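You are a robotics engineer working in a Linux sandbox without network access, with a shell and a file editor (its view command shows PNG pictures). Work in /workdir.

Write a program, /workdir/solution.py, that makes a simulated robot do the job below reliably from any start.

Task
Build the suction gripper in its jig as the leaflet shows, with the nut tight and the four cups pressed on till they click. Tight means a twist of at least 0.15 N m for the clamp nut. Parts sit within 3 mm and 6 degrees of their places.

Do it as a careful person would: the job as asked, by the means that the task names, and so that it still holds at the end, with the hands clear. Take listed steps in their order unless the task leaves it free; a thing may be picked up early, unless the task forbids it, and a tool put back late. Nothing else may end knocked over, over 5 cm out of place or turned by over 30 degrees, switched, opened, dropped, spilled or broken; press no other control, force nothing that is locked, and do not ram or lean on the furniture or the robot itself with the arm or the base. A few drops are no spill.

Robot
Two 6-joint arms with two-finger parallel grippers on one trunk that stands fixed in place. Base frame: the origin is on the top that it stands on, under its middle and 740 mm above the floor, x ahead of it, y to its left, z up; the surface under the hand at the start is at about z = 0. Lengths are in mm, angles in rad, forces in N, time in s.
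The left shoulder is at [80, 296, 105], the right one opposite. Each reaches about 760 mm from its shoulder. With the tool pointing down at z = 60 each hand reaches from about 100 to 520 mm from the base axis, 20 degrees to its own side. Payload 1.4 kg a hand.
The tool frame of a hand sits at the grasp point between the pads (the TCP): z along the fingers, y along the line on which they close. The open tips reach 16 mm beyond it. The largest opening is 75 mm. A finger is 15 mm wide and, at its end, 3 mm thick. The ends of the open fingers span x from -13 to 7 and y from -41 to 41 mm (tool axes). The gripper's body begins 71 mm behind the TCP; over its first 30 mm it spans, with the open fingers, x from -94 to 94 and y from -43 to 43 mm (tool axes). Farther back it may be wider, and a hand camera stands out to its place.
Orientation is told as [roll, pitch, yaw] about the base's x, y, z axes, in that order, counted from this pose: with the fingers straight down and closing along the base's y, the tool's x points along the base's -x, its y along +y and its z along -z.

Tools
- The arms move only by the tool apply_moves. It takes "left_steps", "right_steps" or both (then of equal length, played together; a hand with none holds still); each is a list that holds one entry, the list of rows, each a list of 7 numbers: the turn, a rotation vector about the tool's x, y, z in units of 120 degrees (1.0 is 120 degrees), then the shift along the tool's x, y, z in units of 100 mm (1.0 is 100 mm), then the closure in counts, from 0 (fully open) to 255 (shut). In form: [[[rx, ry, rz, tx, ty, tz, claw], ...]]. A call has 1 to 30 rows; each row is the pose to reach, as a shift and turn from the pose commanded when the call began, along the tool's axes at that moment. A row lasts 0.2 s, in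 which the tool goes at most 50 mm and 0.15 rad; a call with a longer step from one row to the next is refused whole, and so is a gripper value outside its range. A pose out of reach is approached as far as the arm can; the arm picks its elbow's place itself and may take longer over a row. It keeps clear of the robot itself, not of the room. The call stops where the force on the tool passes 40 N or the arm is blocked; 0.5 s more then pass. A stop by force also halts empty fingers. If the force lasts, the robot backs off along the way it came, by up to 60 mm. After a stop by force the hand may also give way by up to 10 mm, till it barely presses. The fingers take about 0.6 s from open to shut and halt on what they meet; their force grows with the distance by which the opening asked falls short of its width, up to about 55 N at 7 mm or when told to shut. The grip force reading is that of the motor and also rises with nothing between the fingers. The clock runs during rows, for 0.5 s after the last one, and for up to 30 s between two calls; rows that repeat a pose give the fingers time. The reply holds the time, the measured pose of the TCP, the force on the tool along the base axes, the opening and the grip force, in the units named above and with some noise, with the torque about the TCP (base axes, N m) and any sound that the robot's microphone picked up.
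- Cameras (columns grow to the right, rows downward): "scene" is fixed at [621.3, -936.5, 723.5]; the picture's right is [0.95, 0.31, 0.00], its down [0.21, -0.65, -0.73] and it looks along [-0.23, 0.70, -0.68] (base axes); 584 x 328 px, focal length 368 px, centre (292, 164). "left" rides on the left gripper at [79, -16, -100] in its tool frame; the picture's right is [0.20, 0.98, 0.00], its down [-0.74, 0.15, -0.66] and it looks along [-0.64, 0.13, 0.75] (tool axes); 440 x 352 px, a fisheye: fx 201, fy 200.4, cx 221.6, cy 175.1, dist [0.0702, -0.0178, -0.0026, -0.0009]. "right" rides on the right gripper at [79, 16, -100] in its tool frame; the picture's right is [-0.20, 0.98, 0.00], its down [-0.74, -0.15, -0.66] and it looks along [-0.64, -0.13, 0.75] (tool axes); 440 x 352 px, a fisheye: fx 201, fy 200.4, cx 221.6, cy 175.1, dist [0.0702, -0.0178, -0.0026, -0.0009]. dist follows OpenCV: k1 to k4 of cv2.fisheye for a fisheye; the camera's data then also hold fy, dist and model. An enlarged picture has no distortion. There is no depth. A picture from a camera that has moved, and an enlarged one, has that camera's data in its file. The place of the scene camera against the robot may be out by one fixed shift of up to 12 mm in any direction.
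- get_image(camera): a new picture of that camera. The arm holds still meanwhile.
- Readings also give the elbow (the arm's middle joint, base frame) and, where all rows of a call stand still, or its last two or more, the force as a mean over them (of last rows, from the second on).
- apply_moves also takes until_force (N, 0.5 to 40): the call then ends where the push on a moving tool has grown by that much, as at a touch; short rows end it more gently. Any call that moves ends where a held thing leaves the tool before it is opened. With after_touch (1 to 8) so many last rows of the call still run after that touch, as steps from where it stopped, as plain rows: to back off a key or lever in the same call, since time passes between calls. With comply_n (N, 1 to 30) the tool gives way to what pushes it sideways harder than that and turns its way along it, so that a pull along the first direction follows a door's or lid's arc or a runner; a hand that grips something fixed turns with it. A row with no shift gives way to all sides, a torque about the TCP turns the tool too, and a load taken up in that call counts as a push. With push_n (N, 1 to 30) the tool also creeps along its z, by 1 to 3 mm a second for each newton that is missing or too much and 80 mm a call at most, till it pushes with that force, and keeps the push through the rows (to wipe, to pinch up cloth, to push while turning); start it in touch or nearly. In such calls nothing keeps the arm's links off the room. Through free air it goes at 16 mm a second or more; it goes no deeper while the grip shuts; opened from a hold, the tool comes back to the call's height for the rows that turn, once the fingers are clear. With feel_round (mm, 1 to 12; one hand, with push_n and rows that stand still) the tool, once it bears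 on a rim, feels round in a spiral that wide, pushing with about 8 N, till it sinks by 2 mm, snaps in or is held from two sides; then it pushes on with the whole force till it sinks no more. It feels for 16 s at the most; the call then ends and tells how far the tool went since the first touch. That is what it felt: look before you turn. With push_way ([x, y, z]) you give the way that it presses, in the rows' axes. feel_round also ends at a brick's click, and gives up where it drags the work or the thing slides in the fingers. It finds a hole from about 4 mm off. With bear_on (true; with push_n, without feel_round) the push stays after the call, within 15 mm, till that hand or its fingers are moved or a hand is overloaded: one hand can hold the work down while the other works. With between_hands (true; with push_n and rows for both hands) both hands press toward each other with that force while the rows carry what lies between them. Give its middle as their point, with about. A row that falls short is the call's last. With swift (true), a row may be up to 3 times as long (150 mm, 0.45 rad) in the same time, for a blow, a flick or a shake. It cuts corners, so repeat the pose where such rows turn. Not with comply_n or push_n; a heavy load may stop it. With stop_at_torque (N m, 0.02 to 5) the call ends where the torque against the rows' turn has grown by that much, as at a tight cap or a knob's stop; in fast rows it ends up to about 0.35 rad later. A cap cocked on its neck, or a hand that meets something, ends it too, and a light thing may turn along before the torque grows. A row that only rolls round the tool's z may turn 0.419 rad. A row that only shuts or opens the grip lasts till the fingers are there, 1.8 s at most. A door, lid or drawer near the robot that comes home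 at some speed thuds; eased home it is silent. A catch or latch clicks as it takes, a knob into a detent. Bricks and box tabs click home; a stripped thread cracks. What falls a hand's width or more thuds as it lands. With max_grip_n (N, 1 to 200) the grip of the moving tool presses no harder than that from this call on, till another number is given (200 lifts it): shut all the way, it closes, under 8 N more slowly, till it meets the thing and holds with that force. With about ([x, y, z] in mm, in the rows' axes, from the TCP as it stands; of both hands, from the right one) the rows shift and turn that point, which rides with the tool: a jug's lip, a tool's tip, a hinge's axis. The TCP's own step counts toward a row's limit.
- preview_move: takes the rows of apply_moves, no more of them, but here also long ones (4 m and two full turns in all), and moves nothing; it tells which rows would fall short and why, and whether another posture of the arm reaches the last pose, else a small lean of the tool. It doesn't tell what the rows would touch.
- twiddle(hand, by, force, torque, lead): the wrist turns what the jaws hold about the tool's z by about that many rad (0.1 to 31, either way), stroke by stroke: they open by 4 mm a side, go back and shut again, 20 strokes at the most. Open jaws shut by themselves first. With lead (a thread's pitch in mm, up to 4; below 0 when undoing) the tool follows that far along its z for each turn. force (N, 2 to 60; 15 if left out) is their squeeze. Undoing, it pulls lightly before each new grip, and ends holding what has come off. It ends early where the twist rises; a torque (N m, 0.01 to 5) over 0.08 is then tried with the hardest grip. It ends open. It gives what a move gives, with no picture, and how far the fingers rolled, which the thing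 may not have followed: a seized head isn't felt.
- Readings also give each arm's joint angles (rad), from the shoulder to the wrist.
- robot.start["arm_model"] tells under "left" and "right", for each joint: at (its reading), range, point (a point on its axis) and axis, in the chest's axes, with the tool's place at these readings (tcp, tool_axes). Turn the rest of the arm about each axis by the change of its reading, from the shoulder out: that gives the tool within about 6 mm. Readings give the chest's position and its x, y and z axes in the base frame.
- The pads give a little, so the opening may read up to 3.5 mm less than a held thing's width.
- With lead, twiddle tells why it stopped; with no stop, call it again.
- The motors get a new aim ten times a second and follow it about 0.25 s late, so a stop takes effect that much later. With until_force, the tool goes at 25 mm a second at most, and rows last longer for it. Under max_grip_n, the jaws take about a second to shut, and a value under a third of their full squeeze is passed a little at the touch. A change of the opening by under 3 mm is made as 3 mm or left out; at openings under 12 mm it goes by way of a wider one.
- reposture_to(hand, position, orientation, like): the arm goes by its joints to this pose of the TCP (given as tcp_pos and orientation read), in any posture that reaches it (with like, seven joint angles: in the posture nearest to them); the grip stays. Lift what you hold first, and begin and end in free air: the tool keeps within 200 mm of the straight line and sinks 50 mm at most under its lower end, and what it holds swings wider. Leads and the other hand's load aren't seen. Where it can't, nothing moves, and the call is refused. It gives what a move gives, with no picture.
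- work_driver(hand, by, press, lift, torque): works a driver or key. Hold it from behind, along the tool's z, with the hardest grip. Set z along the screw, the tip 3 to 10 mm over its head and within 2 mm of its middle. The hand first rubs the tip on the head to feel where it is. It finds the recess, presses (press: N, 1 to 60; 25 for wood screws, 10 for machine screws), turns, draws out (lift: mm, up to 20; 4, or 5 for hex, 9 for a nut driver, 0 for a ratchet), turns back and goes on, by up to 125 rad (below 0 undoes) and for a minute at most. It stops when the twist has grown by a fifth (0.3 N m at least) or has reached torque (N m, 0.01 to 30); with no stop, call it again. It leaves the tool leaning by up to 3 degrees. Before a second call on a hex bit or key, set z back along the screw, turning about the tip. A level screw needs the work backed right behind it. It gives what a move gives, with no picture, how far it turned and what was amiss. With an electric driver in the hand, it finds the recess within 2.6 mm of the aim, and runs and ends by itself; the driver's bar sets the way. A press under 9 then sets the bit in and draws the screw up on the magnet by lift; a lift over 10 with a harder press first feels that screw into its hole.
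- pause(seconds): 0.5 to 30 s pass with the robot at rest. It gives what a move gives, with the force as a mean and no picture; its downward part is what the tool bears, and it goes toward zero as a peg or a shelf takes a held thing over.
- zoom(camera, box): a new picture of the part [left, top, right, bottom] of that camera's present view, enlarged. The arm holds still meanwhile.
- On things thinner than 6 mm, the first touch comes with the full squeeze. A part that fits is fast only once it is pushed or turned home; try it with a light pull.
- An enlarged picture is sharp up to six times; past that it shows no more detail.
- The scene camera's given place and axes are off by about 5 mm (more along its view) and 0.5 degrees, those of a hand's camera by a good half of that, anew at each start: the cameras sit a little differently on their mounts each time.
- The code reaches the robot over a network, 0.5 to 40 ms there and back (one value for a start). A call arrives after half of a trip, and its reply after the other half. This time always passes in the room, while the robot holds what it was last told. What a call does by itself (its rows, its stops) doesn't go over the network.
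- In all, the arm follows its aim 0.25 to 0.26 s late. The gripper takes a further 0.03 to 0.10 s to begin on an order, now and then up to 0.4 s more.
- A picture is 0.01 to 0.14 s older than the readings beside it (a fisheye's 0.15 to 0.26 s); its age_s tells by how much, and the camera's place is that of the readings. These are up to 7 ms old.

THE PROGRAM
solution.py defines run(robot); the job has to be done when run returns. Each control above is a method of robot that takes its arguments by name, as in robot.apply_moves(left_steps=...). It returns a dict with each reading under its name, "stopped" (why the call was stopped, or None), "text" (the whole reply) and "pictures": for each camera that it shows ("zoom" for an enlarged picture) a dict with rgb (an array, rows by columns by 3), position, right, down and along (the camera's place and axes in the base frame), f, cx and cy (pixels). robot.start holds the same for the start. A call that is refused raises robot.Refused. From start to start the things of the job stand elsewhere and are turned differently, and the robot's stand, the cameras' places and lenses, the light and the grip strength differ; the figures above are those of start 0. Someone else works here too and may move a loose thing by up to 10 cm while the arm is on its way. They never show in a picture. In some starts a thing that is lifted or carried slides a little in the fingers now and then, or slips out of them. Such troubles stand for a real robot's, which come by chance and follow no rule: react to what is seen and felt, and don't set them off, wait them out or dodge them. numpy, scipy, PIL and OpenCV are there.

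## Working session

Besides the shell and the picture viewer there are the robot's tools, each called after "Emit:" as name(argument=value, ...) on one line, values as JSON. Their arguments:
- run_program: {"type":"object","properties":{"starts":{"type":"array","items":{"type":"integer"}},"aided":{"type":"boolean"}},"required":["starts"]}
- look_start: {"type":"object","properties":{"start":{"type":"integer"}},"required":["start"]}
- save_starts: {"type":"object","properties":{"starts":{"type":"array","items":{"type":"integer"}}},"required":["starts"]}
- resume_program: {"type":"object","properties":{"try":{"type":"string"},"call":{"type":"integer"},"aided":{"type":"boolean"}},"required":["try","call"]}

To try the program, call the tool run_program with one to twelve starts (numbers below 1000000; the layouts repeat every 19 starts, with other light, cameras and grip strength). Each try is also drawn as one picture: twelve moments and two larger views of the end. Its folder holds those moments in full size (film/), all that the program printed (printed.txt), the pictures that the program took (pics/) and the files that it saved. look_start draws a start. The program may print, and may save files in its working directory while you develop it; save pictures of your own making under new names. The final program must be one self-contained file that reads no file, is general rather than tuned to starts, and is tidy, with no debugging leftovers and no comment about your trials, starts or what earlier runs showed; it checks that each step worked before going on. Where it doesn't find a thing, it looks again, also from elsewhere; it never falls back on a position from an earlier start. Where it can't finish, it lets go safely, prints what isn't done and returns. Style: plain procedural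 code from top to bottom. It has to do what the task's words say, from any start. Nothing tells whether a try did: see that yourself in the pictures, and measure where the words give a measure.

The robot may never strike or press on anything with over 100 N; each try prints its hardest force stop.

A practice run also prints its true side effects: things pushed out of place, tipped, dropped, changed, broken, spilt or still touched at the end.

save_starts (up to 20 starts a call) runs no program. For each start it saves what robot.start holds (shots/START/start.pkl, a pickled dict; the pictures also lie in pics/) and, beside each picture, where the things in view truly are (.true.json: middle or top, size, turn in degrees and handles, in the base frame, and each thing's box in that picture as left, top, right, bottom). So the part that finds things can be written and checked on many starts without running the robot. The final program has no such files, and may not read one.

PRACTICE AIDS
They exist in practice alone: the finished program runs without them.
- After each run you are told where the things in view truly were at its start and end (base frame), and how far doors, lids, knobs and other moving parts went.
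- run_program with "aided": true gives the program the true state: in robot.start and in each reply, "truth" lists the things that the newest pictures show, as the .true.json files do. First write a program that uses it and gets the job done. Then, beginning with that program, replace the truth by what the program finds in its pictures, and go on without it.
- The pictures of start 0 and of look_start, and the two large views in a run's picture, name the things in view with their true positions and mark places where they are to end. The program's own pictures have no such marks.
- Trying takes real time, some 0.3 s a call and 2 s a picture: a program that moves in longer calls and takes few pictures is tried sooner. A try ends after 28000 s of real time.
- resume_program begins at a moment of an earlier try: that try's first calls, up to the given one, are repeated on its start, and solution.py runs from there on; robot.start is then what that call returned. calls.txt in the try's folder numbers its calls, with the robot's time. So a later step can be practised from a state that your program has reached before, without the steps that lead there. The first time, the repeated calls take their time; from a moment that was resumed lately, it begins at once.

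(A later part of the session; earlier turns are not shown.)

```bash
cd /workdir && cat src/10_base* src/20_shapes* src/25_kinds*
```

```text
import contextlib
import itertools
import re

import cv2
import numpy as np
from scipy import ndimage
from scipy.optimize import least_squares
from scipy.spatial.transform import Rotation

HANDS = ("left", "right")
S = {}  # everything that the program has learnt about the robot and the table


# ---------------------------------------------------------------- geometry

def shift(x, y=0.0, z=0.0):
    T = np.eye(4)
    T[:3, 3] = x if np.ndim(x) else (x, y, z)
    return T


def turn(axis, angle):
    """Rotation about axis 0, 1 or 2; angle may be an array."""
    angle = np.asarray(angle, float)
    T = np.zeros(angle.shape + (4, 4))
    i, j = (axis + 1) % 3, (axis + 2) % 3
    T[..., axis, axis] = T[..., 3, 3] = 1
    T[..., i, i] = T[..., j, j] = np.cos(angle)
    T[..., j, i] = np.sin(angle)
    T[..., i, j] = -np.sin(angle)
    return T


def motion(v):
    """Pose from a shift (mm) and a rotation vector (rad)."""
    T = shift(v[:3])
    T[:3, :3] = cv2.Rodrigues(np.array(v[3:], float))[0]
    return T


def vector(T):
    return np.r_[T[:3, 3], Rotation.from_matrix(T[:3, :3]).as_rotvec()]


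def inv(T):
    return np.linalg.inv(T)


def moved(T, points):
    return np.asarray(points, float) @ T[:3, :3].T + T[:3, 3]


def upright(x, y, yaw=0.0, z=0.0):
    return shift(x, y, z) @ turn(2, yaw)


def yaw_of(T):
    return np.arctan2(-T[0, 1], T[1, 1])


def lean_of(T):
    return np.arccos(np.clip(T[2, 2], -1, 1))


def wrap(angle, period=2 * np.pi):
    return (angle + period / 2) % period - period / 2


def norm(v):
    return np.linalg.norm(v, axis=-1)


def unit(v):
    return v / (norm(v)[..., None] + 1e-12)


def between(A, B, part):
    """The pose that lies this part of the straight way from A to B."""
    return A @ motion(part * vector(inv(A) @ B))


# -------------------------------------------------------------- kinematics

DOWN = np.diag([-1.0, 1.0, -1.0, 1.0])
AXES = (2, 1, 1, 1, 0, 2)
LINKS = ((20, 0, 0), (0, 0, 264), (-60, 0, 245), (0, 0, 74), (0, 0, 0), (44, 0, 166.2))
Q_LOW = np.array([-2.5, -1.5, 0.45, -1.50, -1.45, -1.99])
Q_HIGH = np.array([2.5, 2.0, 2.95, 1.50, 1.45, 1.99])


def link_frames(hand, q):
    """The frame at the far end of each link; the last one is the tool's."""
    q = np.asarray(q, float)
    T, frames = shift(S[hand]["base"]), []
    for j in range(6):
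        T = T @ turn(AXES[j], q[..., j]) @ shift(*LINKS[j])
        frames.append(T)
    return frames


def forward(hand, q):
    return link_frames(hand, q)[-1]


def inverse(hand, T):
    """Joint angles for a tool pose, or for many; NaN where it is too far."""
    R = T[..., :3, :3]
    wrist = T[..., :3, 3] - R @ np.array(LINKS[5]) - S[hand]["base"]
    swing = np.arctan2(wrist[..., 1], wrist[..., 0])
    M = turn(2, -swing)[..., :3, :3] @ R
    pitch = np.arctan2(M[..., 0, 2], M[..., 2, 2]) % (2 * np.pi)
    r = np.hypot(wrist[..., 0], wrist[..., 1]) - LINKS[0][0] - LINKS[3][2] * np.sin(pitch)
    z = wrist[..., 2] - LINKS[3][2] * np.cos(pitch)
    upper, fore = LINKS[1][2], np.hypot(LINKS[2][0], LINKS[2][2])
    with np.errstate(invalid="ignore"):
        bend = np.arccos((r * r + z * z - upper ** 2 - fore ** 2) / (2 * upper * fore))
    shoulder = np.arctan2(r, z) - np.arctan2(fore * np.sin(bend), upper + fore * np.cos(bend))
    elbow = bend + np.arctan2(-LINKS[2][0], LINKS[2][2])
    return np.stack([swing, shoulder, elbow, pitch - shoulder - elbow,
                     -np.arcsin(np.clip(M[..., 1, 2], -1, 1)),
                     np.arctan2(M[..., 1, 0], M[..., 1, 1])], -1)


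def in_range(q, margin=0.0):
    return np.all((q >= Q_LOW + margin) & (q <= Q_HIGH - margin), axis=-1)


def jacobian(hand, q):
    """Shift (mm) and turn (rad) of the TCP in base axes for each rad of a joint."""
    frames = [shift(S[hand]["base"])] + link_frames(hand, q)
    axes = np.array([frames[j + 1][:3, AXES[j]] for j in range(6)])
    levers = np.array([frames[6][:3, 3] - frames[j][:3, 3] for j in range(6)])
    return np.vstack([np.cross(axes, levers).T, axes.T])


# ------------------------------------------------------------------ shapes
# A shape is a list of convex solids, each with the colour it has in soft light.

WHITE, TABLE, BLACK, STEEL = (165, 165, 158), (78, 80, 82), (30, 30, 31), (135, 136, 137)
BRASS, ORANGE, BLUE, RED = (115, 85, 20), (150, 72, 22), (15, 55, 115), (112, 16, 12)
FINGER, DARK, GREEN, LIME = (45, 45, 45), (60, 60, 60), (35, 85, 50), (125, 145, 15)


def solid(low, high, colour, frame=np.eye(4), step=2.5, marks=3, sunk=0.0, sharp=True):
    """The solid between two anticlockwise rings of corners, with points along its edges.

    marks says which edges count: none (0), those of the lower ring (1), or all (3).
    sunk says how much lower they truly lie, as at the foot of a chamfer. Unless they are sharp, they show only in silhouette.
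    """
    low, high = moved(frame, low), moved(frame, high)
    n = len(low)
    nxt = np.roll(np.arange(n), -1)
    sides = unit(np.cross(high[nxt] - low, high - low[nxt]))
    caps = [unit(np.cross(ring - ring.mean(0), ring[nxt] - ring.mean(0)).sum(0)) for ring in (low, high)]
    normals = np.vstack([sides, -caps[0], caps[1]])
    corners = np.vstack([low, high])
    edges = []
    for i in range(n):
        for a, b, face in ((low[i], low[nxt[i]], n), (high[i], high[nxt[i]], n + 1), (low[i], high[i], (i - 1) % n))[:marks]:
            count = max(1, round(norm(b - a) / step))
            edges += [np.r_[a + (b - a) * (k + 0.5) / count, unit(b - a), normals[i], normals[face], sunk]
                      for k in range(count)]
    middle = (corners.min(0) + corners.max(0)) / 2
    return dict(normals=normals, offsets=(corners @ normals.T).max(0), corners=corners, middle=middle,
                radius=norm(corners - middle).max(), colour=np.array(colour, float), sharp=sharp,
                edges=np.array(edges).reshape(-1, 13))


def placed(shape, T):
    """A shape moved into other axes."""
    R = T[:3, :3].T
    return [dict(part, normals=part["normals"] @ R, offsets=part["offsets"] + part["normals"] @ R @ T[:3, 3],
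                 corners=moved(T, part["corners"]), middle=moved(T, part["middle"]),
                 edges=np.c_[moved(T, part["edges"][:, :3]), (part["edges"][:, 3:12].reshape(-1, 3) @ R).reshape(-1, 9),
                             part["edges"][:, 12]])
            for part in shape]


def ring(radius, z, x=0.0, y=0.0, n=28):
    a = (np.arange(n) + 0.5) * 2 * np.pi / n
    return np.c_[x + radius * np.cos(a), y + radius * np.sin(a), np.full(n, float(z))]


def oblong(x0, x1, y0, y1, z, rounding=0.0):
    points = []
    for k, (x, y) in enumerate(((x1, y1), (x0, y1), (x0, y0), (x1, y0))):
        centre = np.array([x, y]) - rounding * np.sign([x - (x0 + x1) / 2, y - (y0 + y1) / 2])
        for a in (k + np.linspace(0, 1, 4 if rounding else 1)) * np.pi / 2:
            points.append([*(centre + rounding * np.array([np.cos(a), np.sin(a)])), z])
    return np.array(points)


def block(x0, x1, y0, y1, z0, z1, colour, rounding=0.0, **more):
    return [solid(oblong(x0, x1, y0, y1, z0, rounding), oblong(x0, x1, y0, y1, z1, rounding), colour, **more)]


def turned(profile, colour, x=0.0, y=0.0, n=28, **more):
    """A round body from its (radius, height) profile."""
    return [solid(ring(r0, z0, x, y, n), ring(r1, z1, x, y, n), colour, **more)
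            for (r0, z0), (r1, z1) in zip(profile, profile[1:]) if z1 > z0]


def bore(radius, z, colour, x=0.0, y=0.0, shade=0.4, sunk=0.0):
    """The mouth of a hole, as a dark disc."""
    return turned([(radius, z), (radius, z + 0.02)], shade * np.array(colour), x, y, n=20, marks=1, step=1.5, sunk=sunk)


def across(profile, colour, z, n=20):
    """A round body that lies along x at height z."""
    return turned(profile, colour, n=n, frame=shift(0, 0, z) @ turn(1, np.pi / 2))


def hull(x0, x1, y0, y1, z0, z1, rounding=0.0, frame=np.eye(4)):
    """A box with rounded upright edges, for keeping clear of: its pose, half sizes and rounding."""
    low, high = np.array([x0, y0, z0], float), np.array([x1, y1, z1], float)
    return frame @ shift((low + high) / 2), (high - low) / 2, rounding


def drum(radius, z0, z1, frame=np.eye(4)):
    return hull(-radius, radius, -radius, radius, z0, z1, radius, frame)


def filled(hulls, margin=0.0):
    """Hulls as a shape that can hide other things."""
    return [s for T, (x, y, z), rounding in hulls
            for s in block(-x - margin, x + margin, -y - margin, y + margin, -z - margin, z + margin, FINGER,
                           0.9 * rounding, frame=T, marks=0)]


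def fingers(gap):
    """Both fingers in the tool's axes, from their back edge, front edge, recess and thickness at each depth."""
    shape = []
    for side in (1, -1):
        cuts = [oblong(back, front, *sorted((side * (gap / 2 + recess), side * (gap / 2 + thick))), z)
                for z, back, front, recess, thick in FINGER_CUTS]
        shape += [solid(low, high, FINGER, step=1.5, marks=3 * (k < 3)) for k, (high, low) in enumerate(zip(cuts, cuts[1:]))]
    return shape + block(-94, 10, -70, 70, -101, -64, FINGER, marks=0)


FINGER_CUTS = ((16, 1, 5.5, 0, 1.5), (13.5, -7, 7, 0, 2), (-12, -28, 7, 0, 6.5), (-42, -45, 7, 1.8, 19), (-64, -58, 7, 2, 30))
SEATS = ((95, 0), (-95, 0), (0, 60), (0, -60))
FLOOR = 10.5  # height of the bottom of the jig's holes
SHEET = shift(0, -96, 0) @ turn(0, 1.082)  # the leaflet's face on its stand
PRINT = ((-197, 52, 274, 293, 6), (-190, -112, 195, 236, 4), (-88, -12, 195, 236, 2), (15, 88, 195, 236, 2), (115, 188, 195, 243, 2),
         (120, 183, 217, 243, 4), (-188, -112, 102, 140, 2), (-180, -125, 117, 150, 4), (-66, -39, 124, 149, 9), (-98, -15, 93, 126, 4),
         (3, 82, 93, 120, 4), (115, 188, 102, 145, 3), (-182, -120, 15, 60, 3), (-72, 18, 16, 62, 8), (76, 180, 5, 75, 5),
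         (78, 175, 32, 47, 5))  # the patches of ink on it: left, right, bottom, top, darkness
COIL = np.array([[7 * np.cos(2 * np.pi * t), 7 * np.sin(2 * np.pi * t), 1 + 5.5 * np.clip(t, 0, 4)] for t in np.arange(-0.5, 5, 0.05)])
MAST = shift(0, 0, 85) @ turn(1, -0.3)

# tint: the map in which a kind stands out; middle: a point well inside it; size: its radius seen from above;
# folds: how often it fits onto itself in one turn (0 for a round thing); rough: how blurred its outline is (mm);
# falls: the leans (degrees) at which it may come to rest if it falls over.
KINDS = {
    "jig": dict(
        tint="light", middle=(0, 0, 23), size=140, folds=2, hulls=[hull(-120, 120, -82, 82, 0, 23, 10)],
        shape=block(-120, 120, -82, 82, FLOOR, 23, WHITE, 10, step=6) + block(-120, 120, -82, 82, 0, FLOOR, BLACK, 10, marks=0)
        + block(-25.4, 25.4, -25.4, 25.4, 23, 23.02, DARK, marks=1, sunk=1)
        + [s for x, y in SEATS for s in bore(9.4, 23, WHITE, x, y, sunk=0.9)]),
    "leaflet": dict(hulls=[hull(-210, 210, 0, 300, -120, 0, frame=SHEET)], shape=block(-210, 210, 0, 297, -1, 0, WHITE, frame=SHEET, step=8)),
    "wall": dict(hulls=[hull(-2000, 2000, 0, 900, -800, 1500)], shape=[]),
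    "tray": dict(
        tint="green", middle=(0, 0, 20), size=60, folds=4, rough=1.6, hulls=[hull(-52, 52, -52, 52, 0, 26, 14), drum(36, 0, 72)],
        shape=block(-47.7, 47.7, -47.7, 47.7, 0, 23, GREEN, 8, step=4, sharp=False)
        + turned([(33.8 * np.sin(a), 35.3 - 33.8 * np.cos(a)) for a in np.linspace(0.9, 2.9, 6)], LIME, n=16, step=8, sharp=False)),
    "mast": dict(
        tint="light", middle=(0, 0, 30), size=55, folds=0,
        hulls=[drum(60, 0, 42), drum(45, 0, 110), drum(30, 0, 900, MAST)], shape=turned([(55, 0), (55, 38)], STEEL)),
    "hub": dict(
        tint="light", middle=(0, 0, 22), size=35, folds=4, falls=(90, 114.5), hulls=[hull(-25, 25, -25, 25, 0, 22), drum(7, 0, 69)],
        shape=block(-24.9, 24.9, -24.9, 24.9, 0.4, 21.7, STEEL)
        + turned([(7, 21.7), (7, 57.5), (4.6, 58.4), (4, 58.4), (4, 67.7), (3, 69)], STEEL, step=1.5)),
    "stem": dict(
        tint="brass", middle=(0, 0, 16), size=9, folds=0, falls=(90, 96), hulls=[drum(9, 0, 22), drum(5, 0, 71)],
        shape=turned([(8.2, 0), (9, 0.8), (9, 21.9), (5, 21.9), (5, 61.4), (4, 62.4), (4, 69.9), (2.9, 71)], BRASS, step=1.5)),
    "long arm": dict(
        tint="blue", middle=(0, 0, 12), size=110, folds=2, hulls=[hull(-110, 110, -12, 12, 0, 16)],
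        shape=block(-110, -12.5, -12, 12, 0, 16, BLUE) + block(12.5, 110, -12, 12, 0, 16, BLUE)
        + block(-12.5, 12.5, -12, 12, 0, 8, BLUE) + bore(7.9, 8, BLUE) + bore(5.7, 16, BLUE, 95) + bore(5.7, 16, BLUE, -95)),
    "short arm": dict(
        tint="red", middle=(0, 0, 12), size=76, folds=2, hulls=[hull(-12, 12, -75, 75, 0, 16), hull(-3, 3, -20, 20, 0, 22)],
        shape=block(-12, 12, -75, -12.5, 0, 16, RED) + block(-12, 12, 12.5, 75, 0, 16, RED)
        + block(-12, 12, -12.5, 12.5, 8, 16, RED) + bore(7.9, 16, RED) + bore(5.7, 16, RED, 0, 60) + bore(5.7, 16, RED, 0, -60)
        + [s for y in (17, -17) for s in turned([(2.5, 16), (2.5, 22)], STEEL, 0, y, n=10, marks=0)]),
    "ejector": dict(
        tint="dark", middle=(0, 0, 14), size=30, folds=1, hulls=[hull(-15, 15, -24, 24, 0, 22), hull(-29, 38, -8, 8, 3, 19)],
        shape=block(-14.9, 14.9, -24, 24, 0, 22, BLACK, 3) + across([(5, 15), (5, 17)], STEEL, 11)
        + across([(7, 17), (8, 18), (8, 36.9), (7, 37.9)], WHITE, 11)
        + across([(5.5, -26), (5.5, -15)], BRASS, 11) + across([(5.5, -29), (5.5, -26)], BLUE, 11)
        + bore(7.5, 22, BLACK) + bore(3, 22, BLACK, 0, 17) + bore(3, 22, BLACK, 0, -17)),
    "nut": dict(
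        tint="brass", middle=(0, 0, 12), size=15, folds=0, rough=1.3, falls=(90, 180), hulls=[drum(15, 0, 18)],
        shape=turned([(7.4, 0), (7.4, 5), (15.05, 5), (15.05, 17), (14.1, 18)], BRASS, step=1.5)
        + bore(4.3, 18, BRASS, sunk=0.7) + bore(4.3, -0.02, BRASS, sunk=-0.7)),
    "spring": dict(
        tint="busy", middle=(0, 0, 12), size=8, folds=0, rough=1.0, falls=(90,), hulls=[drum(8, 0, 24)],
        shape=turned([(7.8, 0.5), (7.8, 23.3)], STEEL, step=1.5) + bore(6, 23.3, STEEL, shade=0.6)),
    "cup": dict(
        tint="orange", middle=(0, 0, 22), size=20, folds=0, falls=(67, 79, 180), hulls=[drum(20, 10, 31), drum(10, 0, 31)],
        shape=turned([(10, 0), (10, 10), (17, 14.6), (17, 15.2), (11.3, 20), (20, 30), (20, 30.8)], ORANGE, step=1.5, sharp=False)),
}


def tipped(kind, lean):
    """A thing's pose when it touches the table and leans toward x."""
    corners = moved(turn(1, lean), np.vstack([part["corners"] for part in KINDS[kind]["shape"]]))
    return shift(0, 0, -corners[:, 2].min()) @ turn(1, lean)


def rests_of(kind):
    """The ways in which a thing can rest on the table; in the first it stands as it should."""
    return [np.eye(4)] + [tipped(kind, np.radians(lean)) for lean in KINDS[kind].get("falls", ())]


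def rest_of(kind, T):
    return min(rests_of(kind), key=lambda rest: abs(lean_of(rest) - lean_of(T)))


def is_lying(T):
    return 0.4 < lean_of(T) < 2.8


def on_table(kind, T):
    """The nearest pose in which a thing rests on the table."""
    rest = rest_of(kind, T)
    return upright(T[0, 3], T[1, 3], np.arctan2(T[1, 2], T[0, 2]) if is_lying(rest) else yaw_of(T)) @ rest


def twins(kind, T):
    """All the poses in which a part is the same as at T."""
    folds = KINDS[kind]["folds"] or 24
    return T @ turn(2, np.arange(folds) * 2 * np.pi / folds)


def nearest_twin(kind, T, like):
    """Of the poses in which a thing looks the same as at T, the one nearest to another."""
    spin, folds = yaw_of(inv(T) @ like), KINDS[kind]["folds"]
    return T @ turn(2, spin - wrap(spin, 2 * np.pi / folds) if folds else spin)


def corners_of(kind, T):
    signs = np.array(list(itertools.product((-1, 1), repeat=3)))
    return np.vstack([moved(T @ frame, signs * half) for frame, half, _ in KINDS[kind]["hulls"]])
```

Emit:
run_program(starts=[234,239,233,244])

```text
start 234: the program ran to its end; ended at 1250 s after 684 calls; force stops 0; side effects: none; picture: runs/045_start234/film.png
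truly, at the start (base frame, mm): square hub middle [169.0, 78.0, 35.0], turned 24.0 degrees; long arm middle [361.0, 92.0, 8.0], turned 125.0 degrees; short arm middle [505.0, -227.0, 11.0], turned 136.0 degrees; vacuum ejector middle [446.0, -379.0, 11.0], turned -16.0 degrees; cup stem middle [466.0, -13.0, 36.0], turned -134.0 degrees; coil spring middle [251.0, 76.0, 12.0], turned -173.0 degrees; cup stem middle [214.0, -62.0, 36.0], turned -13.0 degrees; coil spring middle [116.0, -54.0, 12.0], turned -48.0 degrees; cup stem middle [279.0, 229.0, 36.0], turned -150.0 degrees; coil spring middle [186.0, 144.0, 12.0], turned 74.0 degrees; cup stem middle [74.0, 132.0, 36.0], turned 45.0 degrees; coil spring middle [93.0, 11.0, 12.0], turned -92.0 degrees; clamp nut middle [285.0, -252.0, 9.0], turned -107.0 degrees; suction cup middle [768.0, -376.0, 16.0], turned -152.0 degrees; suction cup middle [608.0, -268.0, 16.0], turned -31.0 degrees; suction cup middle [497.0, -312.0, 16.0], turned -43.0 degrees
truly, at the end (base frame, mm): square hub middle [364.0, -131.0, 45.0], turned -46.0 degrees; long arm middle [364.0, -131.0, 40.0], turned 135.0 degrees; short arm middle [364.0, -131.0, 43.0], turned 135.0 degrees; vacuum ejector middle [367.0, -134.0, 59.0], turned -45.0 degrees; cup stem middle [297.0, -64.0, 46.0], turned -120.0 degrees; coil spring middle [297.0, -64.0, 60.0], turned 168.0 degrees; cup stem middle [406.0, -89.0, 46.0], turned -43.0 degrees; coil spring middle [406.0, -89.0, 60.0], turned -101.0 degrees; cup stem middle [321.0, -173.0, 46.0], turned 178.0 degrees; coil spring middle [321.0, -174.0, 60.0], turned 26.0 degrees; cup stem middle [431.0, -198.0, 46.0], turned 15.0 degrees; coil spring middle [431.0, -198.0, 60.0], turned -60.0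 degrees; clamp nut middle [364.0, -131.0, 79.0], turned -48.0 degrees; suction cup middle [321.0, -173.0, 88.0], turned -122.0 degrees; suction cup middle [431.0, -198.0, 88.0], turned -31.0 degrees; suction cup middle [406.0, -89.0, 88.0], turned -13.0 degrees
The gripper is built.

start 239: the program ran to its end; ended at 1484 s after 779 calls; force stops 0; side effects: none; picture: runs/045_start239/film.png
truly, at the start (base frame, mm): square hub middle [89.0, -151.0, 35.0], turned 159.0 degrees; long arm middle [374.0, -28.0, 8.0], turned -51.0 degrees; short arm middle [687.0, -168.0, 11.0], turned -49.0 degrees; vacuum ejector middle [653.0, -381.0, 11.0], turned 134.0 degrees; cup stem middle [245.0, -297.0, 36.0], turned 95.0 degrees; cup stem middle [73.0, 46.0, 36.0], turned 8.0 degrees; coil spring middle [187.0, 22.0, 12.0], turned 146.0 degrees; cup stem middle [297.0, -28.0, 36.0], turned 55.0 degrees; coil spring middle [121.0, 107.0, 12.0], turned -51.0 degrees; cup stem middle [230.0, -15.0, 36.0], turned 62.0 degrees; coil spring middle [80.0, -33.0, 12.0], turned -16.0 degrees; clamp nut middle [500.0, -372.0, 9.0], turned 59.0 degrees; suction cup middle [656.0, -508.0, 16.0], turned 2.0 degrees; suction cup middle [335.0, -363.0, 16.0], turned 160.0 degrees; suction cup middle [570.0, -176.0, 16.0], turned -9.0 degrees; suction cup middle [430.0, -509.0, 16.0], turned -121.0 degrees
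truly, at the end (base frame, mm): square hub middle [364.0, -202.0, 45.0], turned 134.0 degrees; long arm middle [364.0, -202.0, 40.0], turned 135.0 degrees; short arm middle [364.0, -202.0, 43.0], turned -45.0 degrees; vacuum ejector middle [367.0, -205.0, 59.0], turned -45.0 degrees; cup stem middle [406.0, -159.0, 46.0], turned 156.0 degrees; coil spring middle [430.0, -269.0, 60.0], turned -34.0 degrees; coil spring middle [296.0, -134.0, 60.0], turned 109.0 degrees; cup stem middle [322.0, -244.0, 46.0], turned 26.0 degrees; coil spring middle [321.0, -244.0, 60.0], turned -124.0 degrees; cup stem middle [431.0, -269.0, 46.0], turned 3.0 degrees; coil spring middle [406.0, -160.0, 60.0], turned -12.0 degrees; clamp nut middle [364.0, -202.0, 79.0], turned 67.0 degrees; suction cup middle [322.0, -244.0, 88.0], turned -72.0 degrees; suction cup middle [406.0, -159.0, 88.0], turned -169.0 degrees; suction cup middle [297.0, -134.0, 88.0], turned 36.0 degrees; suction cup middle [431.0, -269.0, 88.0], turned -90.0 degrees
The gripper is built.

start 233: the program ran to its end; ended at 1356 s after 701 calls; force stops 0; side effects: none; picture: runs/045_start233/film.png
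truly, at the start (base frame, mm): square hub middle [242.0, -79.0, 35.0], turned 36.0 degrees; long arm middle [228.0, 193.0, 8.0], turned -24.0 degrees; short arm middle [573.0, -230.0, 11.0], turned 48.0 degrees; vacuum ejector middle [539.0, -520.0, 11.0], turned -144.0 degrees; cup stem middle [61.0, 64.0, 36.0], turned 33.0 degrees; coil spring middle [343.0, 46.0, 12.0], turned 31.0 degrees; cup stem middle [18.0, 110.0, 36.0], turned 72.0 degrees; coil spring middle [181.0, -290.0, 12.0], turned -92.0 degrees; cup stem middle [120.0, 31.0, 36.0], turned -56.0 degrees; coil spring middle [202.0, -35.0, 12.0], turned -102.0 degrees; cup stem middle [261.0, 21.0, 36.0], turned 95.0 degrees; coil spring middle [394.0, -14.0, 12.0], turned 159.0 degrees; clamp nut middle [554.0, -306.0, 9.0], turned 96.0 degrees; suction cup middle [460.0, -85.0, 16.0], turned 9.0 degrees; suction cup middle [437.0, -462.0, 16.0], turned 148.0 degrees; suction cup middle [681.0, -374.0, 16.0], turned 67.0 degrees
truly, at the end (base frame, mm): square hub middle [364.0, -202.0, 45.0], turned 44.0 degrees; long arm middle [364.0, -202.0, 40.0], turned 135.0 degrees; short arm middle [364.0, -201.0, 43.0], turned 135.0 degrees; vacuum ejector middle [367.0, -205.0, 59.0], turned -45.0 degrees; cup stem middle [431.0, -269.0, 46.0], turned -57.0 degrees; coil spring middle [321.0, -244.0, 60.0], turned 1.0 degrees; cup stem middle [321.0, -244.0, 46.0], turned -33.0 degrees; coil spring middle [406.0, -159.0, 60.0], turned -73.0 degrees; cup stem middle [406.0, -159.0, 46.0], turned -114.0 degrees; coil spring middle [431.0, -269.0, 60.0], turned -157.0 degrees; cup stem middle [297.0, -134.0, 46.0], turned 65.0 degrees; coil spring middle [297.0, -135.0, 60.0], turned 145.0 degrees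; clamp nut middle [364.0, -202.0, 79.0], turned -115.0 degrees; suction cup middle [297.0, -134.0, 88.0], turned 9.0 degrees; suction cup middle [431.0, -269.0, 88.0], turned 164.0 degrees; suction cup middle [321.0, -244.0, 88.0], turned 41.0 degrees
The gripper is built.

start 244: the program ran to its end; ended at 1571 s after 784 calls; force stops 2, the hardest at 40 N; side effects: none; picture: runs/045_start244/film.png
truly, at the start (base frame, mm): square hub middle [160.0, -92.0, 35.0], turned 56.0 degrees; long arm middle [318.0, 100.0, 8.0], turned -39.0 degrees; short arm middle [714.0, -575.0, 11.0], turned 138.0 degrees; vacuum ejector middle [400.0, -359.0, 11.0], turned -129.0 degrees; cup stem middle [514.0, -100.0, 36.0], turned 19.0 degrees; coil spring middle [266.0, -65.0, 12.0], turned 166.0 degrees; cup stem middle [500.0, -56.0, 36.0], turned -22.0 degrees; coil spring middle [205.0, 123.0, 12.0], turned 47.0 degrees; cup stem middle [370.0, 168.0, 36.0], turned 53.0 degrees; coil spring middle [265.0, 259.0, 12.0], turned -168.0 degrees; cup stem middle [79.0, -71.0, 36.0], turned -69.0 degrees; coil spring middle [275.0, 47.0, 12.0], turned -134.0 degrees; clamp nut middle [589.0, -190.0, 9.0], turned -72.0 degrees; suction cup middle [646.0, -237.0, 16.0], turned 173.0 degrees; suction cup middle [610.0, -357.0, 16.0], turned 122.0 degrees; suction cup middle [430.0, -457.0, 16.0], turned -89.0 degrees
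truly, at the end (base frame, mm): long arm middle [399.0, -166.0, 40.0], turned 135.0 degrees; short arm middle [399.0, -167.0, 43.0], turned 135.0 degrees; vacuum ejector middle [402.0, -170.0, 59.0], turned -45.0 degrees; cup stem middle [466.0, -234.0, 46.0], turned 19.0 degrees; cup stem middle [332.0, -99.0, 46.0], turned -9.0 degrees; cup stem middle [357.0, -209.0, 46.0], turned 7.0 degrees; coil spring middle [234.0, 46.0, 12.0], turned 172.0 degrees; coil spring middle [466.0, -234.0, 60.0], turned 174.0 degrees; clamp nut middle [400.0, -166.0, 79.0], turned -25.0 degrees; suction cup middle [646.0, -237.0, 16.0], turned 173.0 degrees; suction cup middle [610.0, -357.0, 16.0], turned 122.0 degrees; suction cup middle [430.0, -457.0, 16.0], turned -89.0 degrees; suction cup middle [549.0, -420.0, 16.0], turned 8.0 degrees
Not done: these parts are not in place: spring, cup, cup, cup, cup
```

```bash
cd /workdir; cat runs/045_start244/printed.txt | tail -70 | cut -c1-220; cat dev/f.sh
```

```text
Not done: these parts are not in place: spring, cup, cup, cup, cup
f () 
{ 
    awk -v a=$2 -v b=$3 '{n=substr($3,2)+0} n>=a&&n<=b' runs/${R}_start$1/log.txt | grep -v "checkpoint\|relocate\| loose \| jig \|stock" | sed 's/  */ /g; s/\[ /[/g; s/^ //' | cut -d' ' -f3- | cut -c1-${4:-150}
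}
g () 
{ 
    awk -v a=$2 -v b=$3 '{n=substr($3,2)+0} n>=a&&n<=b' runs/${R}_start$1/log.txt | grep "$4" | sed 's/  */ /g; s/\[ /[/g; s/^ //' | cut -d' ' -f3- | cut -c1-${5:-110}
}
```

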